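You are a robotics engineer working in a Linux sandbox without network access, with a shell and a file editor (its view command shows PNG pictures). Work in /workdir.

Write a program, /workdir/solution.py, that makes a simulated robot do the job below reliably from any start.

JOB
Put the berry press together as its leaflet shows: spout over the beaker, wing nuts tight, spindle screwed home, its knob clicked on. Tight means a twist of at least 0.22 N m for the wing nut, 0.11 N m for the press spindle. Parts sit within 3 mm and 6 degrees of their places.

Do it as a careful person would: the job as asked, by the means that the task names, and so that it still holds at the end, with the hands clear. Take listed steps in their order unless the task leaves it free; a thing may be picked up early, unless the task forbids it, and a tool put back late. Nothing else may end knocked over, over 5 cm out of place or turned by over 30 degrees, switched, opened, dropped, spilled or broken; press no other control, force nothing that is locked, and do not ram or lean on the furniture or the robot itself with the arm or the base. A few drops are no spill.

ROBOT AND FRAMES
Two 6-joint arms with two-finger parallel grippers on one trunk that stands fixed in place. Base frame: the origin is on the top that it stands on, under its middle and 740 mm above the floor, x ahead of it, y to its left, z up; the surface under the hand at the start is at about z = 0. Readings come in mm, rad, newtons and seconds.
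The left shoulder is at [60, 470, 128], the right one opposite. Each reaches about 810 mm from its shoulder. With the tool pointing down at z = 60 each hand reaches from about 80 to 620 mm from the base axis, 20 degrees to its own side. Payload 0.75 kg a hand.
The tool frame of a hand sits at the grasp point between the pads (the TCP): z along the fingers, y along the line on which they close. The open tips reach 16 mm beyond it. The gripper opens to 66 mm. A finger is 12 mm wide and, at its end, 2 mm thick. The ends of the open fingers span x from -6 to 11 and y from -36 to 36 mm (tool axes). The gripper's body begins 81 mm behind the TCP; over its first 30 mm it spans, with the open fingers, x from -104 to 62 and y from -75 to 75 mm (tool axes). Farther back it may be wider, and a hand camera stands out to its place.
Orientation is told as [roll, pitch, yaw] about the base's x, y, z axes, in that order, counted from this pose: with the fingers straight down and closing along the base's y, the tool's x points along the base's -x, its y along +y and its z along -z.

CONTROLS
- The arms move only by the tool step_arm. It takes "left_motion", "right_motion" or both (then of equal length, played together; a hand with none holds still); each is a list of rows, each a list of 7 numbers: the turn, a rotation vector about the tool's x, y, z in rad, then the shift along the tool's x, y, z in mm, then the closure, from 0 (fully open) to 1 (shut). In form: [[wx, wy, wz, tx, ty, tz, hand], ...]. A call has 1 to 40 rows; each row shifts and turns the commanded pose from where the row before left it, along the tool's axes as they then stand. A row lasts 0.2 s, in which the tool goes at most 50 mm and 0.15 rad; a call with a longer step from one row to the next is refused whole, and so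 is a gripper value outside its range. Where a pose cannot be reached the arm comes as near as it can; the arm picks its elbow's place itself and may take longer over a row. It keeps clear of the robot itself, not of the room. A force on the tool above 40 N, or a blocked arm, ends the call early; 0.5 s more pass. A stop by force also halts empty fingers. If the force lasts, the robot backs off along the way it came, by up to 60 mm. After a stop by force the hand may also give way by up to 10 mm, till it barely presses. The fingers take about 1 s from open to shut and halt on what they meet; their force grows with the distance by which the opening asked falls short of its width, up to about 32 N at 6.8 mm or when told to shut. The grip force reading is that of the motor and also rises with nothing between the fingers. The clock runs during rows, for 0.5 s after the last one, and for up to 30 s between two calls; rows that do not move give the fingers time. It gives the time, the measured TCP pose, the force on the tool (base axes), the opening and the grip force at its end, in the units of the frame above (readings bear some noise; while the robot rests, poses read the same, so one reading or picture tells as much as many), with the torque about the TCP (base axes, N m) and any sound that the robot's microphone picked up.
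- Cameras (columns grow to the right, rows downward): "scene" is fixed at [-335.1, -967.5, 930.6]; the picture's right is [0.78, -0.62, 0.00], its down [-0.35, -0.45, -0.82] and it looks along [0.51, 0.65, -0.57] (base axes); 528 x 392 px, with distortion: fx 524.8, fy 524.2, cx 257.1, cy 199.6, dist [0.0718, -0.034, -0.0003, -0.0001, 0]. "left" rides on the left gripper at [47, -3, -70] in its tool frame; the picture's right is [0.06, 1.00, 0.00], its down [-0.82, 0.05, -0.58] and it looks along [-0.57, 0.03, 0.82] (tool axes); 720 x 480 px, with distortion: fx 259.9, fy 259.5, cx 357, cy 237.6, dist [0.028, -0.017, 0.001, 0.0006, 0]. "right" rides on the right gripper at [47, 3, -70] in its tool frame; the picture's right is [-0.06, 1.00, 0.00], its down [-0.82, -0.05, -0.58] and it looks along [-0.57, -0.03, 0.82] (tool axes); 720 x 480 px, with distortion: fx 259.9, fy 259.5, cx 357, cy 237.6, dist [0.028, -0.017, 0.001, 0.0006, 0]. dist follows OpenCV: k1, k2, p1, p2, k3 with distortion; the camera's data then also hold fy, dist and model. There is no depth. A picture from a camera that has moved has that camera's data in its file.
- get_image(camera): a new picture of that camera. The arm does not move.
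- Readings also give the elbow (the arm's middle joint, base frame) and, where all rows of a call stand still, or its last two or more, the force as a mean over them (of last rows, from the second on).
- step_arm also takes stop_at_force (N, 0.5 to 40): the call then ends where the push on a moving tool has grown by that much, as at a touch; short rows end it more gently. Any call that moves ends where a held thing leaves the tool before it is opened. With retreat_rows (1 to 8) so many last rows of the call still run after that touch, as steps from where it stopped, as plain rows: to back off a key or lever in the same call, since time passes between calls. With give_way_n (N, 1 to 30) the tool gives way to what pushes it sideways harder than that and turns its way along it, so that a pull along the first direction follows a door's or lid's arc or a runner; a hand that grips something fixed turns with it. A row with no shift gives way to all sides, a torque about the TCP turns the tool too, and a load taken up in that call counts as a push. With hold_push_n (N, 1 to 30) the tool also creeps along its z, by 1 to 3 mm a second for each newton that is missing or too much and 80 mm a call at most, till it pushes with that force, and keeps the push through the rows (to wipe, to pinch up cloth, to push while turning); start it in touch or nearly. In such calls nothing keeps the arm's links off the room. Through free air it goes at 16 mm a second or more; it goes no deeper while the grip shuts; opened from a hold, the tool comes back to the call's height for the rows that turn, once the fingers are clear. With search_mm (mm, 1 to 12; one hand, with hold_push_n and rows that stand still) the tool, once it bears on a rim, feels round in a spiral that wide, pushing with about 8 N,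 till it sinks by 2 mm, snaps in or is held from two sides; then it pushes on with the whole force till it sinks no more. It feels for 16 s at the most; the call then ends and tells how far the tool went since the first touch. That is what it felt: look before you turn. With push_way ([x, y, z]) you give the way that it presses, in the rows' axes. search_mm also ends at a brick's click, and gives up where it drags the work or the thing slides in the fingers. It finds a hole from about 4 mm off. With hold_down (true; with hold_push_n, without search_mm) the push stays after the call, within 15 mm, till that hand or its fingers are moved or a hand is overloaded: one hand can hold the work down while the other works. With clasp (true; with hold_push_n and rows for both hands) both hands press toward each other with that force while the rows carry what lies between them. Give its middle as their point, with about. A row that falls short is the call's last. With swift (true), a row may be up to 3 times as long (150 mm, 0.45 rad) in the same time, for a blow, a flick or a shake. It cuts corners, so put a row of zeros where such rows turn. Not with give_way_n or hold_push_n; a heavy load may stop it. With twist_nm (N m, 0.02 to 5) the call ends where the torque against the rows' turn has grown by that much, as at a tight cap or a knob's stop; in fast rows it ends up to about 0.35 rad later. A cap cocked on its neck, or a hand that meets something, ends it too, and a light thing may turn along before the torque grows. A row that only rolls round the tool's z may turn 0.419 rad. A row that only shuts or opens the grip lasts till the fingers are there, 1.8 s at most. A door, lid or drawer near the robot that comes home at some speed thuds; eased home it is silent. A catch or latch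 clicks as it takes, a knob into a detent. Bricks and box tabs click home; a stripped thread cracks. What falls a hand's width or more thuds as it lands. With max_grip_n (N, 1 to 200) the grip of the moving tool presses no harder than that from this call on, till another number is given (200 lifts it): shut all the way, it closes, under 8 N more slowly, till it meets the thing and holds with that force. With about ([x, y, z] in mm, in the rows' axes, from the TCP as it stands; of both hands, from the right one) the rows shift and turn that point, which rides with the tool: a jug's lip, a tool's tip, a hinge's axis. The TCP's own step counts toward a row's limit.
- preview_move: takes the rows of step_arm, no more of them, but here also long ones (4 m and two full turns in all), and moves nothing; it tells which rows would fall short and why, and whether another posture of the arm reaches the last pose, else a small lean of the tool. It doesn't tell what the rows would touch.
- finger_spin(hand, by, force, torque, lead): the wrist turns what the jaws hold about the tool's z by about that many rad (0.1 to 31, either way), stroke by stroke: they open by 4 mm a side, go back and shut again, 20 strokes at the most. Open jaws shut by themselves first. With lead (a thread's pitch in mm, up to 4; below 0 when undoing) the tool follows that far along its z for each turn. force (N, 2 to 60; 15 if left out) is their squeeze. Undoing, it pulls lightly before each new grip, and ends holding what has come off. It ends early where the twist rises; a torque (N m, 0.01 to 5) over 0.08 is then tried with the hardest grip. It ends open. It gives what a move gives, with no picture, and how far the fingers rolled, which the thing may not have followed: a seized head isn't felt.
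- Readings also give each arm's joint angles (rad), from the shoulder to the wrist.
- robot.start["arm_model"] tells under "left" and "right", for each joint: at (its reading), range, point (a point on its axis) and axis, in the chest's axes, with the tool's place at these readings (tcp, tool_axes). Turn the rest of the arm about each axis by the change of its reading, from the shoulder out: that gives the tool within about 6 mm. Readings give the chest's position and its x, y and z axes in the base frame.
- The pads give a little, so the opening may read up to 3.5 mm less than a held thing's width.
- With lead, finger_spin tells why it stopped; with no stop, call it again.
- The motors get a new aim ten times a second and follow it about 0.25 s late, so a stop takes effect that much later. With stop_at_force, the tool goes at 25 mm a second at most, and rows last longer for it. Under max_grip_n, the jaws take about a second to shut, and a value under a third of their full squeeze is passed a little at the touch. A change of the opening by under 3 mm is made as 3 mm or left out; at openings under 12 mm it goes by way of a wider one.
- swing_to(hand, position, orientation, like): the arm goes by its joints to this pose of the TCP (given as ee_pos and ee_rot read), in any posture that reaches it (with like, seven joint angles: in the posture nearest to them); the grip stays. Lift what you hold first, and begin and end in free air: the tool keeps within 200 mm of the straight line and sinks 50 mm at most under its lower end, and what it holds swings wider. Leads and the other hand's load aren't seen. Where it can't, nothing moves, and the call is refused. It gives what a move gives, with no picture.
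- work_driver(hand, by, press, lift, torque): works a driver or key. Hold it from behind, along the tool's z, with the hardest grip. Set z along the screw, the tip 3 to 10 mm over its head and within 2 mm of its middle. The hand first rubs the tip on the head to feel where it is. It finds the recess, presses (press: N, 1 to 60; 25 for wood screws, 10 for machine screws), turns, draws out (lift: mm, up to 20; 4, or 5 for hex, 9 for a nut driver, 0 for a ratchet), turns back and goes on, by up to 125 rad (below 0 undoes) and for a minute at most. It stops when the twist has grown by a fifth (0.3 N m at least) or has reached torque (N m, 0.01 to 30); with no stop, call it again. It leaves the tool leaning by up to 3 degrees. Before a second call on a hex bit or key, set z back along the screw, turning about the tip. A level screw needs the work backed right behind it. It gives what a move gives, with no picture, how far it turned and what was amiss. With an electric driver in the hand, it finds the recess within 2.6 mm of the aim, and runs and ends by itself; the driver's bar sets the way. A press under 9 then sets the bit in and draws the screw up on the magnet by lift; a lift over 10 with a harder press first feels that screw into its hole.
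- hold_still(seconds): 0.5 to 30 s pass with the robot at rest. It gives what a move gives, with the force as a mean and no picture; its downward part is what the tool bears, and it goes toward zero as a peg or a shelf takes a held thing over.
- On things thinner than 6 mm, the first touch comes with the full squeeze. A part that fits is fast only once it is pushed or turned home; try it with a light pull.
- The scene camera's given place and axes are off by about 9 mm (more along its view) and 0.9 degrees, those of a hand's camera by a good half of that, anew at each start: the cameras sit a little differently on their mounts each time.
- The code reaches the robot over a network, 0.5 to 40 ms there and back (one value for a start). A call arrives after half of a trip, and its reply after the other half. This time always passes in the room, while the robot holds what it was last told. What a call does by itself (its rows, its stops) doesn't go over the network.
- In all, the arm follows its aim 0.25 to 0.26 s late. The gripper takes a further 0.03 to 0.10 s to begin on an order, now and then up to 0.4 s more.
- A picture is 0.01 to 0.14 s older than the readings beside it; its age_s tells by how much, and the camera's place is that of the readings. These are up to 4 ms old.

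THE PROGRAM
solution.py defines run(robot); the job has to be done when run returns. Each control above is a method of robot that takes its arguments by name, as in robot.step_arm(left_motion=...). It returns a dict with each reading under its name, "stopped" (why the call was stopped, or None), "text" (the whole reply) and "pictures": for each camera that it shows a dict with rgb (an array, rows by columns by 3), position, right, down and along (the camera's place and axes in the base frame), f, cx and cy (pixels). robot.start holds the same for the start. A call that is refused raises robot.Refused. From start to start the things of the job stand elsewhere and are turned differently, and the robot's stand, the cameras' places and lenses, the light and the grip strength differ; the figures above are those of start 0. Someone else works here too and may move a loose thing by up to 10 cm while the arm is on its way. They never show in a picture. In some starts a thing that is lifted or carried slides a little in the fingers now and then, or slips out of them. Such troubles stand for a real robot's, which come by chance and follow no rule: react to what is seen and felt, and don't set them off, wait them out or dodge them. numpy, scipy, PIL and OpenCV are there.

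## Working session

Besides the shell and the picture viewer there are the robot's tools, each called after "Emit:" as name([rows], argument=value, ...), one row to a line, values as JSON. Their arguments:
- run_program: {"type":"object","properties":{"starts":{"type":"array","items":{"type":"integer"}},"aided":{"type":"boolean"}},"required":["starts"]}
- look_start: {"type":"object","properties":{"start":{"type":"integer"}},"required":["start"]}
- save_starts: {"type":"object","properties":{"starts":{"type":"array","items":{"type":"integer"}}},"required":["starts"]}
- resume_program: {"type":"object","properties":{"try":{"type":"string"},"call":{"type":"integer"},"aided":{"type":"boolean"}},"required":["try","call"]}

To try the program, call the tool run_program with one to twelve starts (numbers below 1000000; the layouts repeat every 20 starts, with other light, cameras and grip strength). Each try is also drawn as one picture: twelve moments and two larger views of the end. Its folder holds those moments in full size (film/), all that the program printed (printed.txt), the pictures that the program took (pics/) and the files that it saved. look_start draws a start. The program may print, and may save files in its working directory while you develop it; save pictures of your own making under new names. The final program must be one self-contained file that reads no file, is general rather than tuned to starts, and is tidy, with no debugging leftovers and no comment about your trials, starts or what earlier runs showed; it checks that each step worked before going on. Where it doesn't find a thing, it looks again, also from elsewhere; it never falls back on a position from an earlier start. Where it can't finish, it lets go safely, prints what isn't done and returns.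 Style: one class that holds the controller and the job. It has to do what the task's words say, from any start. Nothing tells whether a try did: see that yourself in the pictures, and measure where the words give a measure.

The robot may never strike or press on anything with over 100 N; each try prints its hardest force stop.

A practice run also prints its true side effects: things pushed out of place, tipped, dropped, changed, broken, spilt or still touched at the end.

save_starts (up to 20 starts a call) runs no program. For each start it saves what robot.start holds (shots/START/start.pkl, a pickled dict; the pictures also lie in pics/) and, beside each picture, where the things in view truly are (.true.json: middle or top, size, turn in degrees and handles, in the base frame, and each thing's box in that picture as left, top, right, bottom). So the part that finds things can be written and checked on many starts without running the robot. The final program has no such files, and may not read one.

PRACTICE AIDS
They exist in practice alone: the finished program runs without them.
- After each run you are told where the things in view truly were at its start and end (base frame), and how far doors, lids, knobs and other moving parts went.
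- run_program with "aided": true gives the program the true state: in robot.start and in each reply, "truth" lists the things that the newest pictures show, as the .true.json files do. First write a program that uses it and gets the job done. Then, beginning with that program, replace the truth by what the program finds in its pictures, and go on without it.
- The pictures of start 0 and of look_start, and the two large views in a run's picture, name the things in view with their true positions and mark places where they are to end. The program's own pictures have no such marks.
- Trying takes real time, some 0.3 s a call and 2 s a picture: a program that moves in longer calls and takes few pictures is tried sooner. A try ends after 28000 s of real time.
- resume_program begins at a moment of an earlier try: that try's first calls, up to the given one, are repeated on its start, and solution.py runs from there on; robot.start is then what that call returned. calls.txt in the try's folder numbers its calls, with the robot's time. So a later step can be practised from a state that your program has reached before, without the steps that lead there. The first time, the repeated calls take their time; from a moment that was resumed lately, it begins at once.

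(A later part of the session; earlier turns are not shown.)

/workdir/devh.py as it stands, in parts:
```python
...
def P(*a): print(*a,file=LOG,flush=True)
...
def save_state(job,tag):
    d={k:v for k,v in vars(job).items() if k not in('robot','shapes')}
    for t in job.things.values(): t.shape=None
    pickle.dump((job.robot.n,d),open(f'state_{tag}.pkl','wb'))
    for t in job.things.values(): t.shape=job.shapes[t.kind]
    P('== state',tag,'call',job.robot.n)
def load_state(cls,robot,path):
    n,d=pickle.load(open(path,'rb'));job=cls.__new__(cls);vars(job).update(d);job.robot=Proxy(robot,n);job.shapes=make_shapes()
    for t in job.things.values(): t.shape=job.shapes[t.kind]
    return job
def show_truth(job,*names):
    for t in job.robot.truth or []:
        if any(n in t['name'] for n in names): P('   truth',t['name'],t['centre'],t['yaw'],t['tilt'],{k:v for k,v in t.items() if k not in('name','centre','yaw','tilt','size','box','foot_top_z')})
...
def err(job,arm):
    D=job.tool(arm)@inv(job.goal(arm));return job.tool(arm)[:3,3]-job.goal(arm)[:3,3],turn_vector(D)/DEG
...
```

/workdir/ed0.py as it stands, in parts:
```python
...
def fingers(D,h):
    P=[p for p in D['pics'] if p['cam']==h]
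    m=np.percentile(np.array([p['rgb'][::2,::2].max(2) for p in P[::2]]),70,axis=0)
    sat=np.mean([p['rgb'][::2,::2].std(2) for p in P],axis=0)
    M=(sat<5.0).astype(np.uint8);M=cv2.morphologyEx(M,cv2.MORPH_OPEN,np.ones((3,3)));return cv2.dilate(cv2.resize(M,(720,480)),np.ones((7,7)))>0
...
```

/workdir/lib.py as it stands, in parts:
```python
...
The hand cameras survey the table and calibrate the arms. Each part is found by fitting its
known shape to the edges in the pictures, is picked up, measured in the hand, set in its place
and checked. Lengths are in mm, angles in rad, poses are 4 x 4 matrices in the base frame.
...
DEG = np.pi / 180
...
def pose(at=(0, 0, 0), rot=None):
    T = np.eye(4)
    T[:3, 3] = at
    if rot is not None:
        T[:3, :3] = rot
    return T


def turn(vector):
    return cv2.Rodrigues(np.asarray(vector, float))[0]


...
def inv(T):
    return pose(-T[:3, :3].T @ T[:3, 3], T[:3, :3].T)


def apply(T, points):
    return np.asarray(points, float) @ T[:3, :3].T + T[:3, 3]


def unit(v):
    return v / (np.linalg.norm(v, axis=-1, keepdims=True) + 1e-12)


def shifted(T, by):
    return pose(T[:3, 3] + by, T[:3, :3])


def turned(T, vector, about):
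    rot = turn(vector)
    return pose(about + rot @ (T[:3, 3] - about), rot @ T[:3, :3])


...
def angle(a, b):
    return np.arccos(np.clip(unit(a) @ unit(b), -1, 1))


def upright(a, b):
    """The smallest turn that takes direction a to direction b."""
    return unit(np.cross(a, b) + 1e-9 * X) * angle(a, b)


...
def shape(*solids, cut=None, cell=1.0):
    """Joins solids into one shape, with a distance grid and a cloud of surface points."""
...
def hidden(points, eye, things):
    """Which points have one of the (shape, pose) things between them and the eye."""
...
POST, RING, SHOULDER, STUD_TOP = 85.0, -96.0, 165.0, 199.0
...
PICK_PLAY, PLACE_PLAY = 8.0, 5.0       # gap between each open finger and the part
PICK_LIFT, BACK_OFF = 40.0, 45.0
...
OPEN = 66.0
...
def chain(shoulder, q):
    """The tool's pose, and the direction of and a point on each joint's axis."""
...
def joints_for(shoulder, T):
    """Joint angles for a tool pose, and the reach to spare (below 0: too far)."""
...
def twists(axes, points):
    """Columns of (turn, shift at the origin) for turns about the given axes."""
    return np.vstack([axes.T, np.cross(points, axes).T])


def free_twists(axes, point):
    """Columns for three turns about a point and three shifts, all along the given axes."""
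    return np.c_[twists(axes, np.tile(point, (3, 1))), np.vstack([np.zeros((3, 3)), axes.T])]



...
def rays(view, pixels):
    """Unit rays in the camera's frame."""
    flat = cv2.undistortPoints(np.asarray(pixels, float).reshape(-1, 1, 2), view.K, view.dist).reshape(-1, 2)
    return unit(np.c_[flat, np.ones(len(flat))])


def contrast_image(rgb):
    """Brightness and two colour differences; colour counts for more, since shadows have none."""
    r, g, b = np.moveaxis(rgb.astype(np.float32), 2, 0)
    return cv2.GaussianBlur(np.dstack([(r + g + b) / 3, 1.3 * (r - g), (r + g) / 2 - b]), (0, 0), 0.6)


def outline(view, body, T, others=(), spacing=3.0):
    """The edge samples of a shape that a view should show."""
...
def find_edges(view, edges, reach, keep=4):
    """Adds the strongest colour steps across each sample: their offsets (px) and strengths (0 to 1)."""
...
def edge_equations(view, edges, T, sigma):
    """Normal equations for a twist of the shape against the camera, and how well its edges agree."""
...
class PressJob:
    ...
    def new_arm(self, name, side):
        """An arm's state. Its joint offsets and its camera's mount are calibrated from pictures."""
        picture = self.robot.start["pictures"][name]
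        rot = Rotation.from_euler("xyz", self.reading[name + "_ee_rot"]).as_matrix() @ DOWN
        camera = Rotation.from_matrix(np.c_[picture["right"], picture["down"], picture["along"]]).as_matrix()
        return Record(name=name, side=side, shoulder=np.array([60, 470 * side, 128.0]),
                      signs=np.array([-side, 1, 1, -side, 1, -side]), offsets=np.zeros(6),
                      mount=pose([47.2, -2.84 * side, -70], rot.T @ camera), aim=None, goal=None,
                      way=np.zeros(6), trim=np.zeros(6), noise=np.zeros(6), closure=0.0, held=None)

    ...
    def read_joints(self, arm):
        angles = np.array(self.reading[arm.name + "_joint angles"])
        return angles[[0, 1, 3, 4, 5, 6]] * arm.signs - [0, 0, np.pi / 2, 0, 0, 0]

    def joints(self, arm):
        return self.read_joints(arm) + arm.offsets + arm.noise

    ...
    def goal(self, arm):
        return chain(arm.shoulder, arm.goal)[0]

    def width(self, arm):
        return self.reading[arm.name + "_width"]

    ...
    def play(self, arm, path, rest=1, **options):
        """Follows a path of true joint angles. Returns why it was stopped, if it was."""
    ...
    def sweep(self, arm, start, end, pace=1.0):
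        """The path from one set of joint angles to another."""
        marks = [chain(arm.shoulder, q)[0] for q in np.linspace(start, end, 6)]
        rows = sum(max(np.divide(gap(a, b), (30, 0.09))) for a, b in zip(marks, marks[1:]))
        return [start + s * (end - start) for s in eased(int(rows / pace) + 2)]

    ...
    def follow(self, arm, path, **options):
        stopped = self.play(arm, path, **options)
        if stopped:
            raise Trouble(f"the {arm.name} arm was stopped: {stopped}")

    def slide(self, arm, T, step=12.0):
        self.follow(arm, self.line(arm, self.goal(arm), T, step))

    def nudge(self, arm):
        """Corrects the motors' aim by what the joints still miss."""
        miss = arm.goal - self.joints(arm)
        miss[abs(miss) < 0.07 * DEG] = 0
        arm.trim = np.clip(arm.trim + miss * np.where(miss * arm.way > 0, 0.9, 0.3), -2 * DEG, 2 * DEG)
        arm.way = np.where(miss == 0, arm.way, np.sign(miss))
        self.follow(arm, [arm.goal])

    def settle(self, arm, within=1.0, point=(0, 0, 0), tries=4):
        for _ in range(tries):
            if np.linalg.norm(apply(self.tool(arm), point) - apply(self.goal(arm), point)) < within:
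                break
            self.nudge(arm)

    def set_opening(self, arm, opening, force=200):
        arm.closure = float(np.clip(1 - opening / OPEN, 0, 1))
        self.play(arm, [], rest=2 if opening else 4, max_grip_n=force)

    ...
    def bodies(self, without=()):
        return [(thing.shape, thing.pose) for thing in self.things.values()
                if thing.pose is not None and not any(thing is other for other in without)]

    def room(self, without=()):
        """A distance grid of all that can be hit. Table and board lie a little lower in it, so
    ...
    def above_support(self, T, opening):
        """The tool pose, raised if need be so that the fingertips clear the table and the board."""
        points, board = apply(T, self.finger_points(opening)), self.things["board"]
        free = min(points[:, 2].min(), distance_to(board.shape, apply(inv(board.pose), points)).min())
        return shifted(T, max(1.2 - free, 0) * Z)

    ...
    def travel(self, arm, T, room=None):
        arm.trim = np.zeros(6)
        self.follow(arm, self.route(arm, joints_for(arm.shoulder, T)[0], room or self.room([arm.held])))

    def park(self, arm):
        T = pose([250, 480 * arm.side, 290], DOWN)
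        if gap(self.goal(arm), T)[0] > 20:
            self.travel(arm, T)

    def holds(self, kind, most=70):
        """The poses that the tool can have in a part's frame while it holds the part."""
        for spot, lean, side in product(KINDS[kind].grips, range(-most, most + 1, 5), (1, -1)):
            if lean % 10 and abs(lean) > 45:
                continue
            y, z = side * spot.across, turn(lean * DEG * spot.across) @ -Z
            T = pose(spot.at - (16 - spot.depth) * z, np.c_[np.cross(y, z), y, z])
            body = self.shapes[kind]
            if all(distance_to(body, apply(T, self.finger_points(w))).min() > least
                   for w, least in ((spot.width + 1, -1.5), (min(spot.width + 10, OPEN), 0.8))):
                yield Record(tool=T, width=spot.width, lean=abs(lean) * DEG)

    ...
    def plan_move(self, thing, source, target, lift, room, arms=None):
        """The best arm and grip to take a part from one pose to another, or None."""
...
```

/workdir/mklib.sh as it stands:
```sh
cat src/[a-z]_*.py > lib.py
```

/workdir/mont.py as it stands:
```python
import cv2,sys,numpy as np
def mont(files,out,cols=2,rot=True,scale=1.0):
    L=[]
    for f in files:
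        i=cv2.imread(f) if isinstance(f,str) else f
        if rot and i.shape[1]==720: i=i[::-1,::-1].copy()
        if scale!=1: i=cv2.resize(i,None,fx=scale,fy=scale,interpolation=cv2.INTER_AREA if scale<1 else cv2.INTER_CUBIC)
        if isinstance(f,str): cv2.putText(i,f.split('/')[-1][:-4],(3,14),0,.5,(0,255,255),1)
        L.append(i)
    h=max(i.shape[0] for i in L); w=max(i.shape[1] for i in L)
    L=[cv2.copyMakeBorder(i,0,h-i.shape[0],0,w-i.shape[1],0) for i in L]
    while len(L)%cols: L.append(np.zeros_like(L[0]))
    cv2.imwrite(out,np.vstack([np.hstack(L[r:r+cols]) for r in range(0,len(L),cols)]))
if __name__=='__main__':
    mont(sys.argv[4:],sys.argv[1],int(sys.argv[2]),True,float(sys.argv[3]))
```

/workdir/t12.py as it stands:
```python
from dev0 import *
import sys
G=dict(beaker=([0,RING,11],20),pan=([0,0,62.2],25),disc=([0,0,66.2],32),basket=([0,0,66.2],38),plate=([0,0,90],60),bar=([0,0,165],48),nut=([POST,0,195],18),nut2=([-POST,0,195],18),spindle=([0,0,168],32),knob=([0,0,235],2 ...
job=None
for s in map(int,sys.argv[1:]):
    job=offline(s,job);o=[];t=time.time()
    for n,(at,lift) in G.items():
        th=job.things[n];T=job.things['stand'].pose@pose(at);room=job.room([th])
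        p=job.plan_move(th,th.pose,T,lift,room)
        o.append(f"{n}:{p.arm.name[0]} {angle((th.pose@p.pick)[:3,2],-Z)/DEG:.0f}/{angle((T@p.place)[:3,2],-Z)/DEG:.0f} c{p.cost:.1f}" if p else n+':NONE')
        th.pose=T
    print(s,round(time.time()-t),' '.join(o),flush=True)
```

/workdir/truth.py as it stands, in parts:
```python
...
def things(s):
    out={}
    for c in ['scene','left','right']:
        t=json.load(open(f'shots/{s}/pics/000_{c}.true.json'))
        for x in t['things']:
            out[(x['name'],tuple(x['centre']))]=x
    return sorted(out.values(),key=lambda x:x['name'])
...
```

View /workdir/runs/007_start0/film.png

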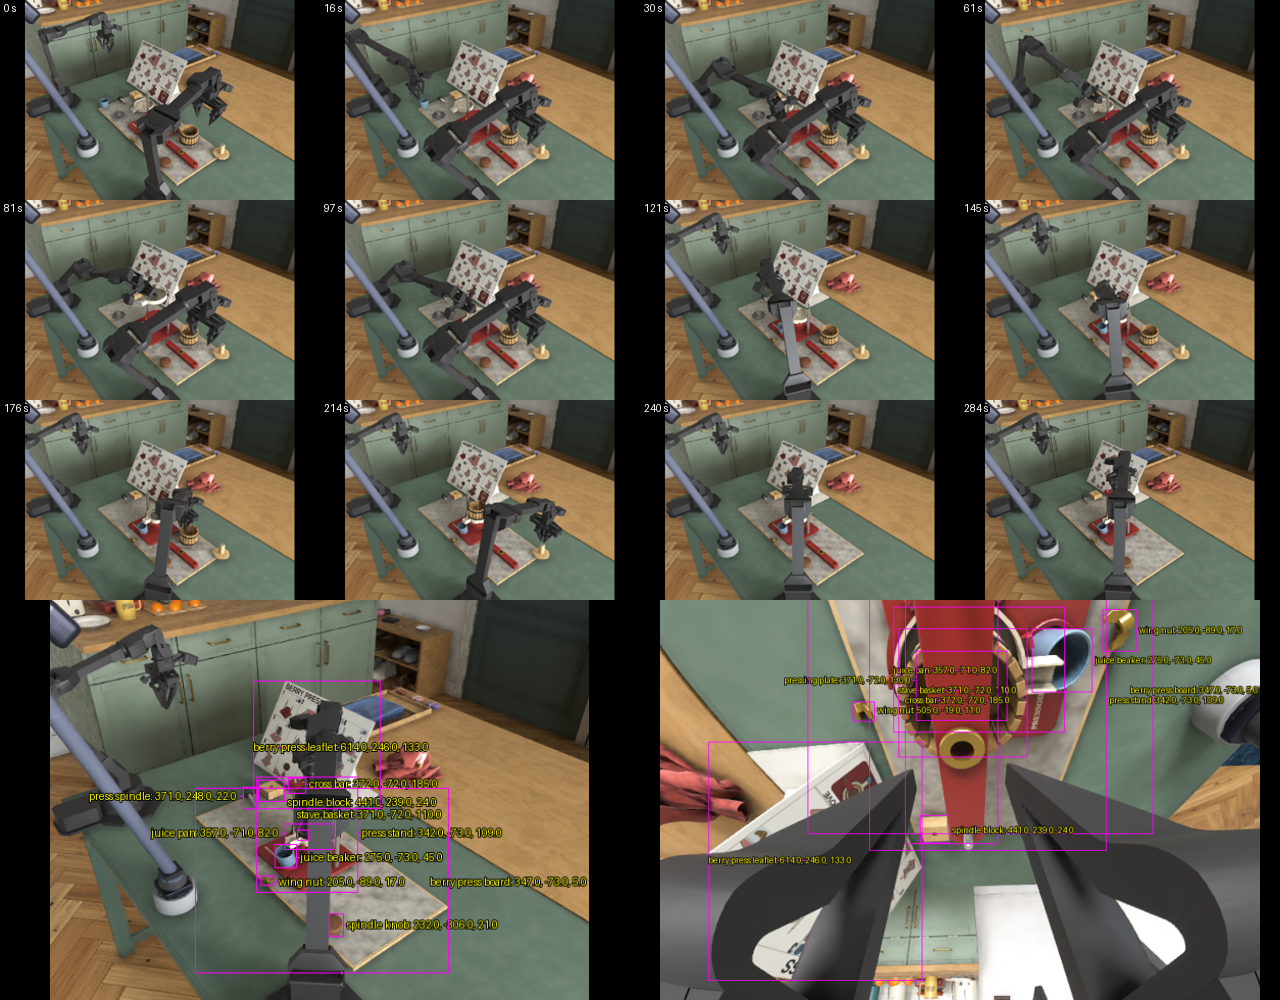

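```bash
cd /workdir
cat >> src/e_vision.py <<'E'


def features(view):
    """Rays and descriptors of the picture's spots that are not on the fingers."""
    sift = cv2.SIFT_create(2500, contrastThreshold=0.015, enable_precise_upscale=True)
    spots, descriptors = sift.detectAndCompute(cv2.cvtColor(view.rgb, cv2.COLOR_RGB2GRAY), None)
    directions = rays(view, [spot.pt for spot in spots])
    free = ~hidden(apply(view.camera, 300 * directions), view.camera[:3, 3], view.fingers)
    return directions[free], np.sqrt(descriptors / descriptors.sum(1, keepdims=True))[free]


def shared_rays(first, second):
    """Pairs of rays that two pictures' features have in common."""
    (a, da), (b, db) = first, second
    likeness = da @ db.T
    rows, best = np.arange(len(a)), likeness.argmax(1)
    top, mutual = likeness[rows, best], likeness.argmax(0)[best] == rows
    likeness[rows, best] = 0
    good = mutual & (1 - top < 0.55 * (1 - likeness.max(1)))
    a, b = a[good], b[best[good]]
    if len(a) < 12:
        return a[:0], b[:0]
    fitting = cv2.findEssentialMat(a[:, :2] / a[:, 2:], b[:, :2] / b[:, 2:], np.eye(3), cv2.RANSAC, 0.999, 0.005)[1]
    keep = np.flatnonzero(fitting) if fitting is not None and fitting.sum() >= 12 else rows[:0]
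    keep = keep[::len(keep) // 100 + 1]
    return a[keep], b[keep]


def ray_equations(match, sigma):
    """Normal equations for a twist of the first camera that makes shared rays meet."""
    A, B = match.first.camera, match.second.camera
    a, b, base = match.a @ A[:3, :3].T, match.b @ B[:3, :3].T, A[:3, 3] - B[:3, 3]
    scale = match.first.K[0, 0] / np.linalg.norm(np.c_[np.cross(base, a), np.cross(base, b)], axis=1)
    normal = np.cross(a, b)
    error = normal @ base * scale
    J = np.c_[np.cross(A[:3, 3], normal) + np.cross(a, np.cross(b, base)), normal] * scale[:, None]
    weight = 1 / (0.4 * sigma ** 2 + error ** 2)
    return J.T @ (weight[:, None] * J), -J.T @ (weight * error)
E
cat > src/h_see.py <<'E'

    # ------------------------------------------------------------ seeing

    def look(self, arm):
        picture = self.robot.get_image(camera=arm.name)["pictures"][arm.name]
        rgb = np.ascontiguousarray(picture["rgb"], np.uint8)
        view = Record(arm=arm, rgb=rgb, contrast=contrast_image(rgb), dist=np.array(picture["dist"], float),
                      K=np.array([[picture["f"], 0, picture["cx"]], [0, picture["fy"], picture["cy"]], [0, 0, 1]]),
                      read=self.read_joints(arm), noise=arm.noise, opening=self.width(arm))
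        self.locate_view(view)
        if arm.held:
            arm.held.pose = view.tool @ arm.held.in_hand
        return view

    def locate_view(self, view):
        arm = view.arm
        view.tool, axes, points = chain(arm.shoulder, view.read + arm.offsets + view.noise)
        view.twists, view.camera = twists(axes, points), view.tool @ arm.mount
        view.fingers = [(self.shapes["finger"], view.tool @ pose(side * (view.opening / 2 - 0.5) * Y, np.diag([1, side, 1])))
                        for side in (1, -1)]

    def edges_of(self, view, thing, reach):
        others = self.bodies([thing, self.things.get("board")]) + view.fingers
        return find_edges(view, outline(view, thing.shape, thing.pose, others), reach)

    def adjust(self, views, doubts, sigmas=(4, 2, 1.2, 0.8), matches=(), noise=0.15 * DEG):
        """Fits things and cameras to the edges in the views; with matches, also the arms' calibration.

        doubts lists (thing, spread): how far it may turn about and shift along the base axes. A
        thing that is mounted or held moves along with the stand or the hand. Each thing gets a
        score, the share of its edges that were found, and the views' joint errors are corrected.
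        """
        spreads, values = [], []

        def unknowns(spread, value=np.zeros(6)):
            spreads.append(np.broadcast_to(spread, 6))
            values.append(value)
            return slice(6 * len(values) - 6, 6 * len(values))

        for view in views:
            view.slot = unknowns(noise, view.noise)
        slots = {thing.name: unknowns(spread) for thing, spread in doubts}
        calibrated = [(arm, unknowns(3 * DEG, arm.offsets), unknowns([0.5 * DEG] * 3 + [5] * 3, arm.mount_error))
                      for arm in self.arms if matches]
        x, stiffness = np.concatenate(values), np.concatenate(spreads) ** -2.0

        def camera_motion(view):
            J = np.zeros((6, len(x)))
            J[:, view.slot] = view.twists
            for arm, offsets, mount in calibrated:
                if arm is view.arm:
                    J[:, offsets], J[:, mount] = view.twists, free_twists(view.camera[:3, :3].T, view.camera[:3, 3])
            return J

        def thing_motion(thing):
            J = np.zeros((6, len(x)))
            for mover in (thing, thing.base):
                if mover is not None and mover.name in slots:
                    J[:, slots[mover.name]] = free_twists(np.eye(3), apply(mover.pose, mover.shape.middle))
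            return J + sum(camera_motion(view) for view in views if view.arm.held is thing)

        for sigma in sigmas:
            sights = [(view, thing, self.edges_of(view, thing, int(2 * sigma + 2))) for view in views for thing, _ in doubts]
            for _ in range(3):
                H, g = np.diag(stiffness), -stiffness * x
                cameras = {id(view): camera_motion(view) for view in views}
                motions = {name: thing_motion(thing) for name, thing in self.things.items() if thing.base or name in slots}
                terms = [(motions[thing.name] - cameras[id(view)], *edge_equations(view, edges, thing.pose, sigma)[:2])
                         for view, thing, edges in sights if len(edges.local)]
                terms += [(cameras[id(match.first)] - cameras[id(match.second)], *ray_equations(match, sigma)) for match in matches]
                for J, h, b in terms:
                    H += J.T @ h @ J
                    g += J.T @ b
                step = np.linalg.solve(H, g)
                x = x + step
                for name, J in motions.items():
                    thing, twist = self.things[name], J @ step
                    middle = apply(thing.pose, thing.shape.middle)
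                    thing.pose = shifted(turned(thing.pose, twist[:3], middle), twist[3:] + np.cross(twist[:3], middle))
                for arm, offsets, mount in calibrated:
                    arm.offsets, arm.mount_error = x[offsets], x[mount]
                    arm.mount = arm.mount @ pose(step[mount][3:], turn(step[mount][:3]))
                for view in views:
                    view.noise = x[view.slot]
                    self.locate_view(view)
        variance = np.diag(np.linalg.inv(H))
        for thing, _ in doubts:
            found = [(edges.weight @ edge_equations(view, edges, thing.pose, 1)[2], edges.weight.sum())
                     for view, seen, edges in sights if seen is thing and len(edges.local)]
            agreeing, thing.evidence = np.sum([(0, 0), *found], 0)
            thing.score, thing.spread = agreeing / (thing.evidence + 3), np.sqrt(variance[slots[thing.name]])

    def observe(self, arm, doubts, sigmas=(4, 2, 1.2, 0.8)):
        """Takes a picture and corrects the things, the hand and what it holds by it."""
        view = self.look(arm)
        self.adjust([view], doubts, sigmas)
        arm.noise = view.noise
        if arm.held:
            arm.held.in_hand = inv(view.tool) @ arm.held.pose
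        return view
E
sed -i 's/rot.T @ camera), aim=None/rot.T @ camera), mount_error=np.zeros(6), aim=None/' src/f_control.py
sh mklib.sh
cat >> devh.py <<'E'
def draw(job,view,names,sc=1):
    im=cv2.resize(view.rgb[...,::-1],None,fx=sc,fy=sc,interpolation=cv2.INTER_CUBIC)
    for n in names:
        th=job.things[n]
        if th.pose is None: continue
        e=job.edges_of(view,th,3)
        if not len(e.local): continue
        for x,a in zip(e.pixels,edge_equations(view,e,th.pose,1)[2]): cv2.circle(im,(int(((x[0]+.5)*sc-.5)*16),int(((x[1]+.5)*sc-.5)*16)),12,(0,255,0) if a>.4 else (255,0,255),-1,cv2.LINE_AA,4)
    return im
def sp(rot,tr,yaw=None,z=None): return np.array([rot*DEG,rot*DEG,(rot if yaw is None else yaw)*DEG,tr,tr,tr if z is None else z])
def rel(job,th):
    D=inv(job.things['stand'].pose)@th.pose;return f"{th.name} {D[:3,3]} tilt {angle(D[:3,2],Z)/DEG:.1f} yaw {np.arctan2(D[1,0],D[0,0])/DEG:.1f} sc {getattr(th,'score',0):.2f} ev {getattr(th,'evidence',0):.0f}"
def obs(job,arm,doubts,tag=None,sig=(4,2,1.2,.8)):
    v=job.observe(arm,[(job.things[n],s) for n,s in doubts.items()],sig)
    for n in doubts: P('   ',rel(job,job.things[n]))
    if tag: cv2.imwrite(f'o_{job.robot.n:03d}_{tag}.png',draw(job,v,doubts))
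    return v
STAND=sp(.1,1.5,.4,.3)
E
cat > exp2.py <<'E'
def run(robot):
    job=load_state(PressJob,robot,'/workdir/runs/007_start0/state_bar.pkl');st=job.things['stand']
    for n,t in job.things.items(): t.base=st if n in('beaker','pan','disc','basket','plate','bar') else None
    for a in job.arms: a.mount_error=np.zeros(6)
    arm=job.arms[1];obs(job,arm,dict(stand=STAND,bar=sp(.2,1),basket=sp(.2,1),pan=sp(.2,1)),'stand')
    th=job.things['nut'];G=st.pose@pose([POST,0,195]);room=job.room([th]);p=job.plan_move(th,th.pose,G,18,room)
    P(p.arm.name,p.cost,angle((th.pose@p.pick)[:3,2],-Z)/DEG,angle((G@p.place)[:3,2],-Z)/DEG,joints_for(p.arm.shoulder,th.pose@p.pick),joints_for(p.arm.shoulder,G@p.place),p.pick)
    arm=p.arm
    for a in job.arms:
        if a is not arm: job.park(a)
    op=min(p.width+2*PICK_PLAY,OPEN);T=job.above_support(th.pose@p.pick,op)
    job.travel(arm,shifted(T,-BACK_OFF*T[:3,2]),job.room());job.set_opening(arm,op)
    obs(job,arm,dict(nut=sp(3,3,5,1)),'pre');show_truth(job,'nut');P(apply(th.pose,th.shape.middle))
    T=job.above_support(th.pose@p.pick,op)
    job.slide(arm,shifted(T,-8*T[:3,2]),8);job.settle(arm,1);obs(job,arm,dict(nut=sp(1,1)),'near');T=job.above_support(th.pose@p.pick,op);job.slide(arm,T,4);P('at',*err(job,arm))
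    job.set_opening(arm,0,20);P('shut',job.width(arm),job.reading[arm.name+'_gripper_force'],*err(job,arm))
    th.in_hand=inv(T)@th.pose;arm.held=th
    job.slide(arm,shifted(T,PICK_LIFT*Z),8);obs(job,arm,dict(nut=sp(8,3)),'held');show_truth(job,'nut');P(th.in_hand,inv(p.pick))
    def target():
        D=inv(st.pose)@job.goal(arm)@th.in_hand
        return st.pose@pose([POST,0,0],turn(upright(D[:3,2],Z))@D[:3,:3])@inv(th.in_hand)
    job.travel(arm,shifted(G@p.place,18*Z),room)
    obs(job,arm,dict(nut=sp(4,2),stand=STAND,bar=sp(.2,1)),'hover');show_truth(job,'nut')
    job.slide(arm,shifted(target(),204*Z),6)
    for k in range(4):
        obs(job,arm,dict(nut=sp(1,.5),stand=STAND,bar=sp(.1,.3)),'low');show_truth(job,'nut')
        T=shifted(target(),202*Z);e=(T@th.in_hand)[:3,3]-th.pose[:3,3];P('e',e)
        if np.linalg.norm(e[:2])<.7: break
        arm.goal=joints_for(arm.shoulder,T)[0];job.nudge(arm)
    save_state(job,'nutlow')
    for z in(198,195,192,189):
        job.slide(arm,shifted(target(),z*Z),2);P('z',z,*err(job,arm),job.reading[arm.name+'_ft_force']);obs(job,arm,dict(nut=sp(2,1),stand=STAND,bar=sp(.1,.3)),'down');show_truth(job,'nut')
    save_state(job,'nuton')
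E
cat lib.py devh.py exp2.py > solution.py
```

```text
(no output)
```

Emit:
resume_program(try="007_start0", call=157, aided=true)

```text
start 0: the program crashed; ended at 288 s after 1 calls; force stops 0; side effects: none; picture: runs/008_start0/film.png
truly, at the start (base frame, mm): press stand middle [342.0, -73.0, 109.0], turned -90.0 degrees; juice beaker middle [240.0, 273.0, 30.0], turned 68.0 degrees; juice pan middle [407.0, 122.0, 20.0], turned -90.0 degrees; drain disc middle [256.0, 135.0, 21.0], turned -25.0 degrees; stave basket middle [422.0, -258.0, 44.0], turned -90.0 degrees; pressing plate middle [479.0, -420.0, 40.0], turned 85.0 degrees; cross bar middle [325.0, -308.0, 20.0], turned -90.0 degrees; wing nut middle [505.0, -19.0, 11.0], turned -161.0 degrees; wing nut middle [205.0, -89.0, 17.0], turned 126.0 degrees; press spindle middle [349.0, 249.0, 21.0], turned -83.0 degrees; spindle knob middle [232.0, -306.0, 21.0], turned -122.0 degrees; spindle block middle [441.0, 239.0, 24.0], turned -90.0 degrees; berry press leaflet middle [614.0, 246.0, 133.0], turned -88.0 degrees; berry press board middle [347.0, -73.0, 5.0], turned -90.0 degrees
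truly, at the end (base frame, mm): press stand middle [342.0, -73.0, 109.0], turned -90.0 degrees; juice beaker middle [275.0, -73.0, 45.0], turned 99.0 degrees; juice pan middle [357.0, -71.0, 82.0], turned -90.0 degrees; stave basket middle [371.0, -72.0, 110.0], turned -2.0 degrees; pressing plate middle [371.0, -72.0, 130.0], turned 129.0 degrees; cross bar middle [372.0, -72.0, 185.0], turned -90.0 degrees; wing nut middle [505.0, -19.0, 11.0], turned -162.0 degrees; wing nut middle [205.0, -89.0, 17.0], turned 126.0 degrees; press spindle middle [371.0, 248.0, 22.0], turned -9.0 degrees; spindle knob middle [232.0, -306.0, 21.0], turned -122.0 degrees; berry press board middle [347.0, -73.0, 5.0], turned -90.0 degrees; spindle block middle [441.0, 239.0, 24.0], turned -90.0 degrees; berry press leaflet middle [614.0, 246.0, 133.0], turned -88.0 degrees
Traceback (most recent call last):
  File "solution.py", line 986, in run
    P(p.arm.name,p.cost,angle((th.pose@p.pick)[:3,2],-Z)/DEG,angle((G@p.place)[:3,2],-Z)/DEG,joints_for(p.arm.shoulder,th.pose@p.pick),joints_for(p.arm.shoulder,G@p.place),p.pick)
      ^^^^^
AttributeError: 'NoneType' object has no attribute 'arm'
```

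```bash
cd /workdir; sed -i 's/def holds(self, kind, most=70)/def holds(self, kind, most=90)/' src/g_plan.py; sh mklib.sh; cat lib.py devh.py exp2.py > solution.py; cat runs/008_start0/log.txt; python3 t12.py 0
```

```text
    stand [0. 0. 0.] tilt 0.0 yaw 0.0 sc 0.64 ev 192
    bar [ -0.6    0.7  165.68] tilt 0.2 yaw -0.2 sc 0.75 ev 219
    basket [-1.09 -0.82 65.37] tilt 0.1 yaw 0.0 sc 0.62 ev 187
    pan [-2.07 -0.11 62.54] tilt 0.1 yaw -0.1 sc 0.76 ev 192
0 12 beaker:l 15/15 c0.2 pan:l 35/35 c1.6 disc:r 25/25 c0.6 basket:r 0/0 c0.0 plate:r 5/5 c0.0 bar:r 10/10 c0.1 nut:l 22/50 c2.6 nut2:r 0/90 c2.8 spindle:l 35/45 c1.1 knob:r 15/15 c0.2
```

Emit:
resume_program(try="007_start0", call=157, aided=true)

```text
start 0: the program ran to its end; ended at 335 s after 26 calls; force stops 0; side effects: berry press nut1 is still touched; picture: runs/009_start0/film.png
truly, at the start (base frame, mm): press stand middle [342.0, -73.0, 109.0], turned -90.0 degrees; juice beaker middle [240.0, 273.0, 30.0], turned 68.0 degrees; juice pan middle [407.0, 122.0, 20.0], turned -90.0 degrees; drain disc middle [256.0, 135.0, 21.0], turned -25.0 degrees; stave basket middle [422.0, -258.0, 44.0], turned -90.0 degrees; pressing plate middle [479.0, -420.0, 40.0], turned 85.0 degrees; cross bar middle [325.0, -308.0, 20.0], turned -90.0 degrees; wing nut middle [505.0, -19.0, 11.0], turned -161.0 degrees; wing nut middle [205.0, -89.0, 17.0], turned 126.0 degrees; press spindle middle [349.0, 249.0, 21.0], turned -83.0 degrees; spindle knob middle [232.0, -306.0, 21.0], turned -122.0 degrees; spindle block middle [441.0, 239.0, 24.0], turned -90.0 degrees; berry press leaflet middle [614.0, 246.0, 133.0], turned -88.0 degrees; berry press board middle [347.0, -73.0,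 5.0], turned -90.0 degrees
truly, at the end (base frame, mm): press stand middle [342.0, -73.0, 109.0], turned -90.0 degrees; juice beaker middle [275.0, -73.0, 45.0], turned 99.0 degrees; juice pan middle [357.0, -71.0, 82.0], turned -90.0 degrees; drain disc middle [372.0, -70.0, 87.0], turned -72.0 degrees; stave basket middle [371.0, -72.0, 110.0], turned -2.0 degrees; pressing plate middle [371.0, -72.0, 130.0], turned 129.0 degrees; cross bar middle [372.0, -72.0, 185.0], turned -90.0 degrees; wing nut middle [505.0, -19.0, 11.0], turned -162.0 degrees; wing nut middle [372.0, -158.0, 210.0], turned -151.0 degrees; press spindle middle [371.0, 248.0, 22.0], turned -9.0 degrees; berry press board middle [347.0, -73.0, 5.0], turned -90.0 degrees; spindle block middle [441.0, 239.0, 24.0], turned -90.0 degrees
```

```bash
cd /workdir; cut -c1-170 runs/009_start0/log.txt | grep -v "505.0"; cut -c1-200 runs/009_start0/replies.txt | grep -v get_image; ls runs/009_start0; python3 -c "
from mont import mont;import glob
f=sorted(glob.glob('runs/009_start0/o_*.png'));mont([f[i] for i in(0,1,3,4,5,-1)],'v/a.png',2,rot=False)"
```

```text
    stand [0. 0. 0.] tilt 0.0 yaw 0.0 sc 0.65 ev 192
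    bar [ -0.53   0.73 165.6 ] tilt 0.2 yaw -0.2 sc 0.76 ev 219
    basket [-1.06 -0.8  65.28] tilt 0.1 yaw 0.0 sc 0.63 ev 182
    pan [-2.07 -0.11 62.45] tilt 0.1 yaw -0.1 sc 0.76 ev 192
right 2.826193348938499 0.8124969631114775 89.8392586276508 (array([ 1.2 ,  0.34,  0.23,  0.01,  0.99, -2.58]), np.float64(184.3416394823583)) (array([0.3 , 0.43, 0.12, 1
 [-0.  0. -1. 11.]
 [ 1.  0.  0. 14.]
 [ 0.  0.  0.  1.]]
    nut [  24.07 -174.38    7.96] tilt 88.4 yaw -143.8 sc 0.54 ev 100
   truth wing nut [205.0, -89.0, 17.0] 126.0 90 {}
[205.62 -89.75  17.09]
    nut [  24.4  -174.34    8.02] tilt 88.6 yaw -143.5 sc 0.54 ev 130
at [-0.42  0.54  0.95] [ 0.11 -0.16 -0.08]
shut 38.7 18.5 [-0.67 -0.11  0.19] [ 0.06 -0.14 -0.02]
    nut [  24.73 -174.2    49.31] tilt 90.7 yaw -143.0 sc 0.59 ev 138
   truth wing nut [205.0, -89.0, 58.0] 128.0 90 {}
[[ -0.01   0.04   1.   -14.35]
 [ -1.     0.01  -0.01   0.37]
 [ -0.01  -1.     0.04  11.06]
 [  0.     0.     0.     1.  ]] [[ -0.  -0.   1. -14.]
 [ -1.   0.   0.  -0.]
 [ -0.  -1.   0.  11.]
 [  0.   0.   0.   1.]]
    nut [ 82.26   0.74 213.47] tilt 13.0 yaw -59.9 sc 0.59 ev 145
    stand [0. 0. 0.] tilt 0.0 yaw 0.0 sc 0.65 ev 246
    bar [ -0.69   0.62 165.04] tilt 0.2 yaw -0.1 sc 0.52 ev 173
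   truth wing nut [371.0, -157.0, 234.0] -152.0 14 {}
    nut [ 85.52   0.5  205.53] tilt 0.4 yaw -59.5 sc 0.61 ev 146
    stand [0. 0. 0.] tilt 0.0 yaw 0.0 sc 0.67 ev 218
    bar [ -0.81   0.71 165.12] tilt 0.3 yaw -0.2 sc 0.63 ev 222
   truth wing nut [373.0, -159.0, 226.0] -151.0 1 {}
e [ 0.12  0.09 -3.53]
== state nutlow call 175
z 198 [-1.21 -0.96  1.77] [ 0.5  -0.15  0.03] [2.0, 0.7, 4.3]
    nut [ 86.16  -0.66 198.75] tilt 0.2 yaw -59.5 sc 0.61 ev 146
    stand [0. 0. 0.] tilt 0.0 yaw 0.0 sc 0.66 ev 214
    bar [ -0.86   0.76 165.22] tilt 0.3 yaw -0.3 sc 0.59 ev 227
   truth wing nut [371.0, -159.0, 219.0] -151.0 1 {}
z 195 [-0.5  -0.39  1.04] [ 0.14 -0.04 -0.3 ] [-0.2, -0.3, 0.8]
    nut [ 85.6   -0.16 195.13] tilt 0.5 yaw -59.6 sc 0.61 ev 146
    stand [0. 0. 0.] tilt 0.0 yaw 0.0 sc 0.66 ev 212
    bar [ -0.92   0.73 165.21] tilt 0.4 yaw -0.3 sc 0.57 ev 240
   truth wing nut [372.0, -159.0, 215.0] -151.0 1 {}
z 192 [-0.57 -0.6   1.19] [ 0.39 -0.12 -0.12] [0.7, 1.2, 1.4]
    nut [ 85.19  -0.09 191.59] tilt 2.0 yaw -60.5 sc 0.60 ev 145
    stand [0. 0. 0.] tilt 0.0 yaw 0.0 sc 0.66 ev 221
    bar [ -0.79   0.82 165.05] tilt 0.5 yaw -0.3 sc 0.60 ev 245
   truth wing nut [372.0, -158.0, 212.0] -151.0 3 {}
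z 189 [-1.17  0.52  2.34] [0.35 0.16 0.21] [1.0, 0.5, -0.9]
    nut [ 85.17   0.15 189.95] tilt 0.7 yaw -60.1 sc 0.60 ev 144
    stand [0. 0. 0.] tilt 0.0 yaw 0.0 sc 0.64 ev 220
    bar [ -0.8    0.85 164.89] tilt 0.5 yaw -0.3 sc 0.58 ev 253
   truth wing nut [372.0, -158.0, 210.0] -151.0 0 {}
== state nuton call 183
159 step_arm {'right_motion': 33} 297.6 [208.7, -84.7, 72.5] [0.021, 0.028, -2.447] F [0.0, 1.7, 3.0] T [-0.15, 0.05, 0.01] w 39.7 0.0 []
160 step_arm {'right_motion': 2, 'max_grip_n': 200} 298.9 [208.3, -85.3, 70.9] [0.022, 0.026, -2.449] F [0.2, 1.6, 2.5] T [-0.13, 0.1, 0.0] w 55.7 0.1 []
162 step_arm {'right_motion': 7} 301.0 [208.7, -87.1, 34.9] [0.042, 0.051, -2.447] F [0.7, 1.4, 2.5] T [-0.14, 0.11, -0.01] w 55.7 0.1 []
163 step_arm {'right_motion': 2} 301.9 [207.6, -84.4, 33.2] [0.044, 0.058, -2.442] F [-0.1, -0.6, 1.4] T [-0.12, 0.06, -0.02] w 55.7 0.0 []
164 step_arm {'right_motion': 2} 302.9 [207.4, -85.7, 33.5] [0.042, 0.047, -2.44] F [-0.3, -0.1, -4.4] T [0.16, -0.08, 0.02] w 55.7 0.1 []
165 step_arm {'right_motion': 2} 303.8 [208.5, -86.2, 34.6] [0.04, 0.059, -2.447] F [2.4, 6.0, -1.6] T [-0.15, 0.08, -0.03] w 55.7 0.1 []
167 step_arm {'right_motion': 4} 305.3 [207.7, -85.7, 27.3] [0.033, 0.053, -2.441] F [0.8, 1.6, 2.5] T [-0.19, 0.02, 0.0] w 55.7 0.1 []
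168 step_arm {'right_motion': 4, 'max_grip_n': 20} 307.2 [207.6, -86.3, 26.3] [0.033, 0.053, -2.44] F [-0.2, 0.6, 4.9] T [-0.11, 0.09, -0.04] w 38.7 18.5 []
169 step_arm {'right_motion': 7} 309.1 [209.0, -86.1, 67.1] [0.035, 0.051, -2.445] F [0.2, 0.3, -4.0] T [0.18, -0.02, -0.01] w 38.7 18.1 []
171 step_arm {'right_motion': 40} 318.0 [284.3, -103.5, 283.8] [0.965, 0.175, 0.689] F [-3.2, -2.4, -1.4] T [-0.03, -0.16, -0.11] w 37.9 19.0 []
172 step_arm {'right_motion': 30} 324.5 [368.7, -162.6, 227.5] [0.215, 1.523, -0.808] F [1.3, 0.5, 2.1] T [0.14, 0.09, 0.11] w 37.9 19.2 []
174 step_arm {'right_motion': 10} 327.4 [371.0, -163.8, 220.5] [-1.04, 1.337, -2.067] F [0.0, 0.8, -2.5] T [0.08, -0.04, -0.1] w 37.9 18.6 []
176 step_arm {'right_motion': 6} 329.4 [369.7, -164.5, 213.7] [-1.032, 1.339, -2.054] F [2.0, 0.7, 4.3] T [0.04, 0.06, 0.18] w 37.9 18.4 []
178 step_arm {'right_motion': 4} 331.1 [370.5, -164.3, 210.0] [-1.045, 1.333, -2.072] F [-0.2, -0.3, 0.8] T [0.07, 0.05, 0.06] w 37.9 18.5 []
180 step_arm {'right_motion': 4} 332.6 [370.3, -164.2, 206.9] [-1.025, 1.335, -2.047] F [0.7, 1.2, 1.4] T [0.16, 0.1, 0.11] w 37.9 18.9 []
182 step_arm {'right_motion': 5} 334.5 [370.7, -163.8, 205.9] [-0.976, 1.308, -1.999] F [1.0, 0.5, -0.9] T [0.17, 0.1, 0.07] w 37.9 18.7 []
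calls.txt
film
film.png
log.txt
o_158_stand.png
o_161_pre.png
o_166_near.png
o_170_held.png
o_173_hover.png
o_175_low.png
o_177_down.png
o_179_down.png
o_181_down.png
o_183_down.png
pics
printed.txt
replies.txt
solution.py
state_nutlow.pkl
state_nuton.pkl
```

View /workdir/v/a.png

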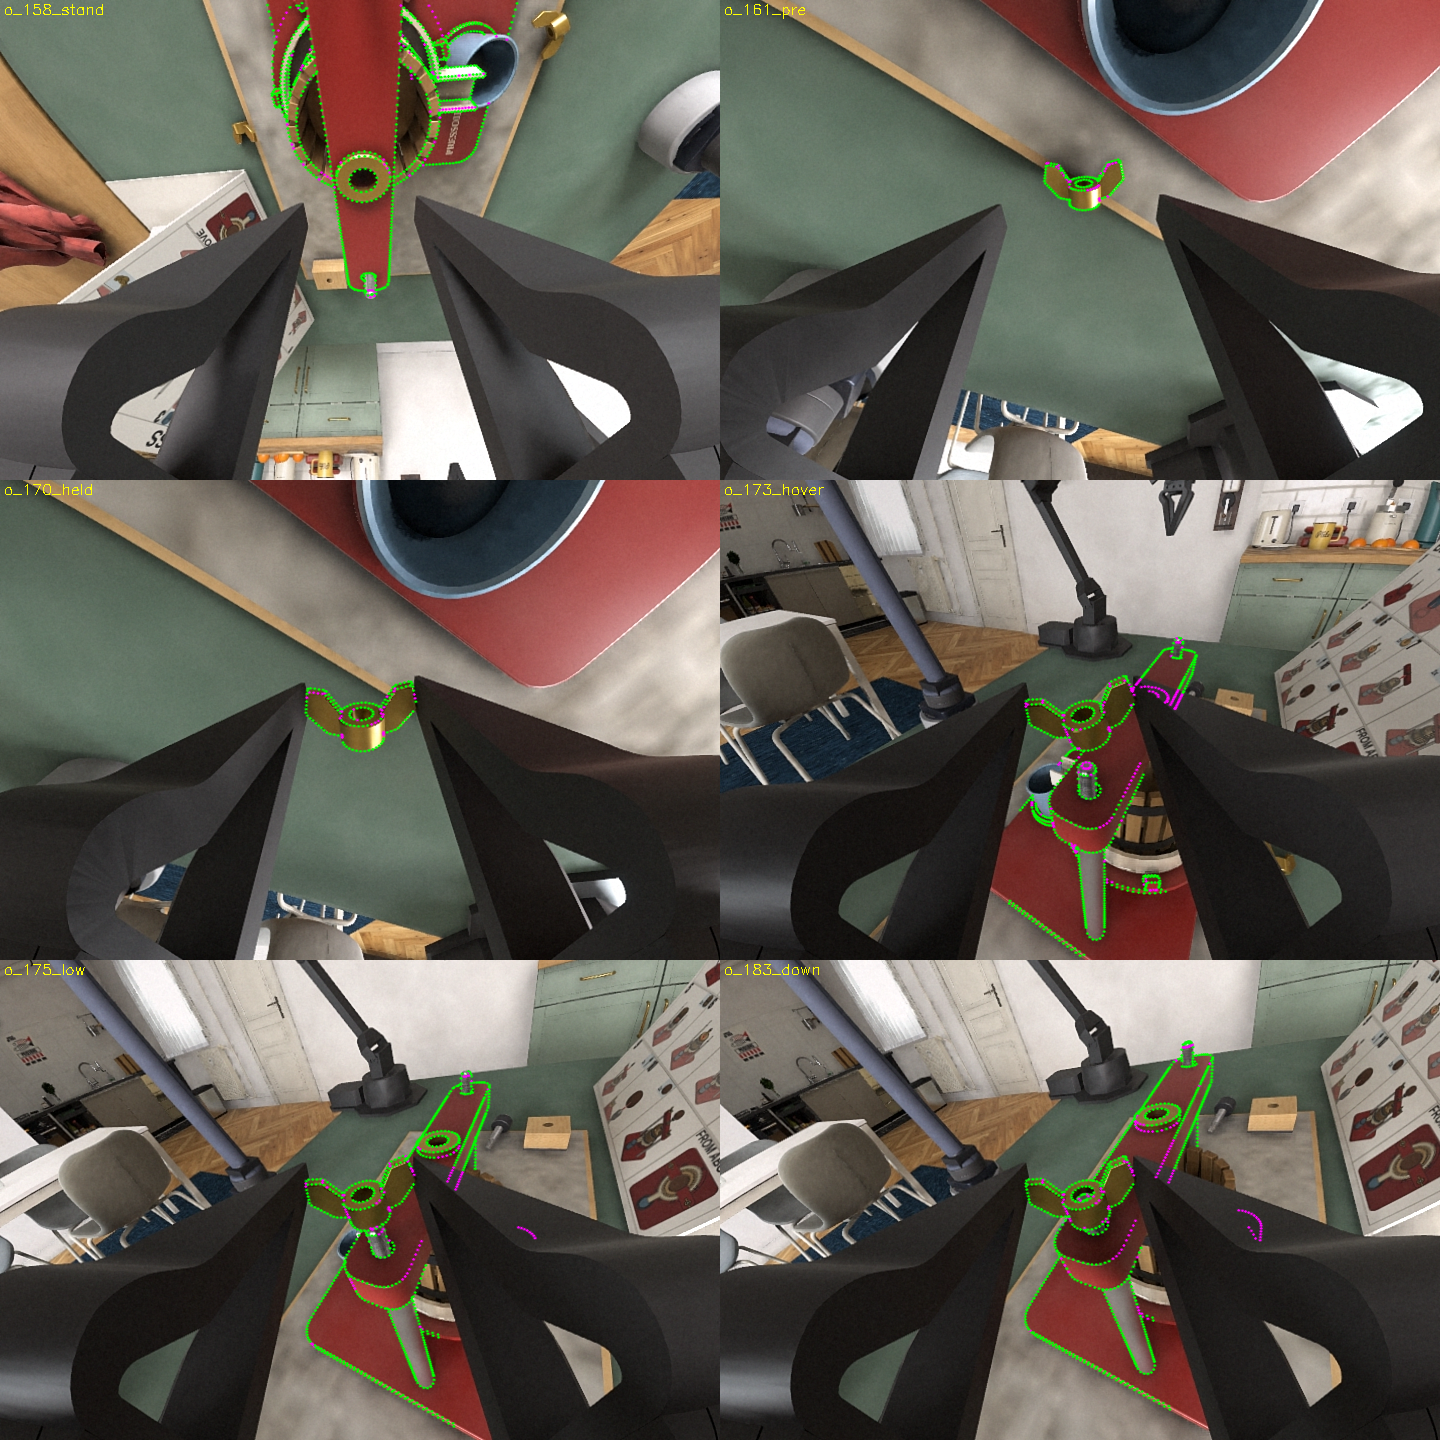

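```bash
cd /workdir; cat > exp3.py <<'E'
def run(robot):
    job=load_state(PressJob,robot,'/workdir/runs/009_start0/state_nuton.pkl');st=job.things['stand'];arm=job.arms[1];th=job.things['nut']
    D=lambda:dict(nut=sp(2,1,10,2),stand=STAND,bar=sp(.1,.3))
    job.set_opening(arm,50);arm.held=None;th.base=st;obs(job,arm,D(),'rel');show_truth(job,'nut')
    T=job.goal(arm);job.slide(arm,shifted(T,-BACK_OFF*T[:3,2]),8);obs(job,arm,D(),'back')
    LEAN=12*DEG
    def grip_pose(roll=0):
        c=apply(th.pose,14*Z);out=unit((c-arm.shoulder)*[1,1,0]);z=-Z*np.cos(LEAN)+out*np.sin(LEAN);best=None
        for s in(1,-1):
            y=s*th.pose[:3,0];y=unit(y-z*(y@z));T=pose(c-10*z,np.c_[np.cross(y,z),y,z]);q=joints_for(arm.shoulder,T)[0]
            if best is None or abs(q[5]+np.pi/2)<abs(best[1][5]+np.pi/2): best=T,q
        return best[0]
    T=grip_pose();job.travel(arm,shifted(T,30*Z),job.room());obs(job,arm,D(),'above');job.slide(arm,grip_pose(),5);job.settle(arm);obs(job,arm,D(),'at')
    save_state(job,'nutgrip')
    for k in range(10):
        job.set_opening(arm,0,10);P('k',k,'w',job.width(arm),*err(job,arm))
        q0=arm.goal.copy();q1=joints_for(arm.shoulder,shifted(job.goal(arm),-1.0*Z))[0];q1[5]+=np.pi
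        st_=job.play(arm,[q0+(q1-q0)*s for s in np.linspace(0,1,24)[1:]],twist_nm=.12)
        P('  stop',st_,'w',job.width(arm),'roll',(job.joints(arm)[5]-q0[5])/DEG,job.reading['right_wrist_torque'],job.reading['right_ft_force'],*err(job,arm))
        th.pose=th.pose@pose(rot=turn(-(job.joints(arm)[5]-q0[5])*Z));obs(job,arm,D(),'turned');show_truth(job,'nut','stand')
        if st_: break
        job.set_opening(arm,49);job.follow(arm,job.sweep(arm,arm.goal,joints_for(arm.shoulder,grip_pose())[0],2));job.settle(arm)
    save_state(job,'nutstop')
E
cat lib.py devh.py exp3.py > solution.py
```

```text
(no output)
```

Emit:
resume_program(try="009_start0", call=183, aided=true)

```text
start 0: the program ran to its end; ended at 375 s after 14 calls; force stops 0; side effects: none; picture: runs/010_start0/film.png
truly, at the start (base frame, mm): press stand middle [342.0, -73.0, 109.0], turned -90.0 degrees; juice beaker middle [240.0, 273.0, 30.0], turned 68.0 degrees; juice pan middle [407.0, 122.0, 20.0], turned -90.0 degrees; drain disc middle [256.0, 135.0, 21.0], turned -25.0 degrees; stave basket middle [422.0, -258.0, 44.0], turned -90.0 degrees; pressing plate middle [479.0, -420.0, 40.0], turned 85.0 degrees; cross bar middle [325.0, -308.0, 20.0], turned -90.0 degrees; wing nut middle [505.0, -19.0, 11.0], turned -161.0 degrees; wing nut middle [205.0, -89.0, 17.0], turned 126.0 degrees; press spindle middle [349.0, 249.0, 21.0], turned -83.0 degrees; spindle knob middle [232.0, -306.0, 21.0], turned -122.0 degrees; spindle block middle [441.0, 239.0, 24.0], turned -90.0 degrees; berry press leaflet middle [614.0, 246.0, 133.0], turned -88.0 degrees; berry press board middle [347.0, -73.0, 5.0], turned -90.0 degrees
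truly, at the end (base frame, mm): press stand middle [342.0, -73.0, 109.0], turned -90.0 degrees; juice beaker middle [275.0, -73.0, 45.0], turned 99.0 degrees; juice pan middle [357.0, -71.0, 82.0], turned -90.0 degrees; drain disc middle [372.0, -70.0, 87.0], turned -72.0 degrees; stave basket middle [371.0, -72.0, 110.0], turned -2.0 degrees; pressing plate middle [371.0, -72.0, 130.0], turned 129.0 degrees; cross bar middle [372.0, -72.0, 185.0], turned -90.0 degrees; wing nut middle [505.0, -19.0, 11.0], turned -162.0 degrees; wing nut middle [216.0, -80.0, 16.0], turned 126.0 degrees; press spindle middle [371.0, 248.0, 22.0], turned -9.0 degrees; spindle knob middle [232.0, -306.0, 21.0], turned -122.0 degrees; berry press board middle [347.0, -73.0, 5.0], turned -90.0 degrees; spindle block middle [441.0, 239.0, 24.0], turned -90.0 degrees
```

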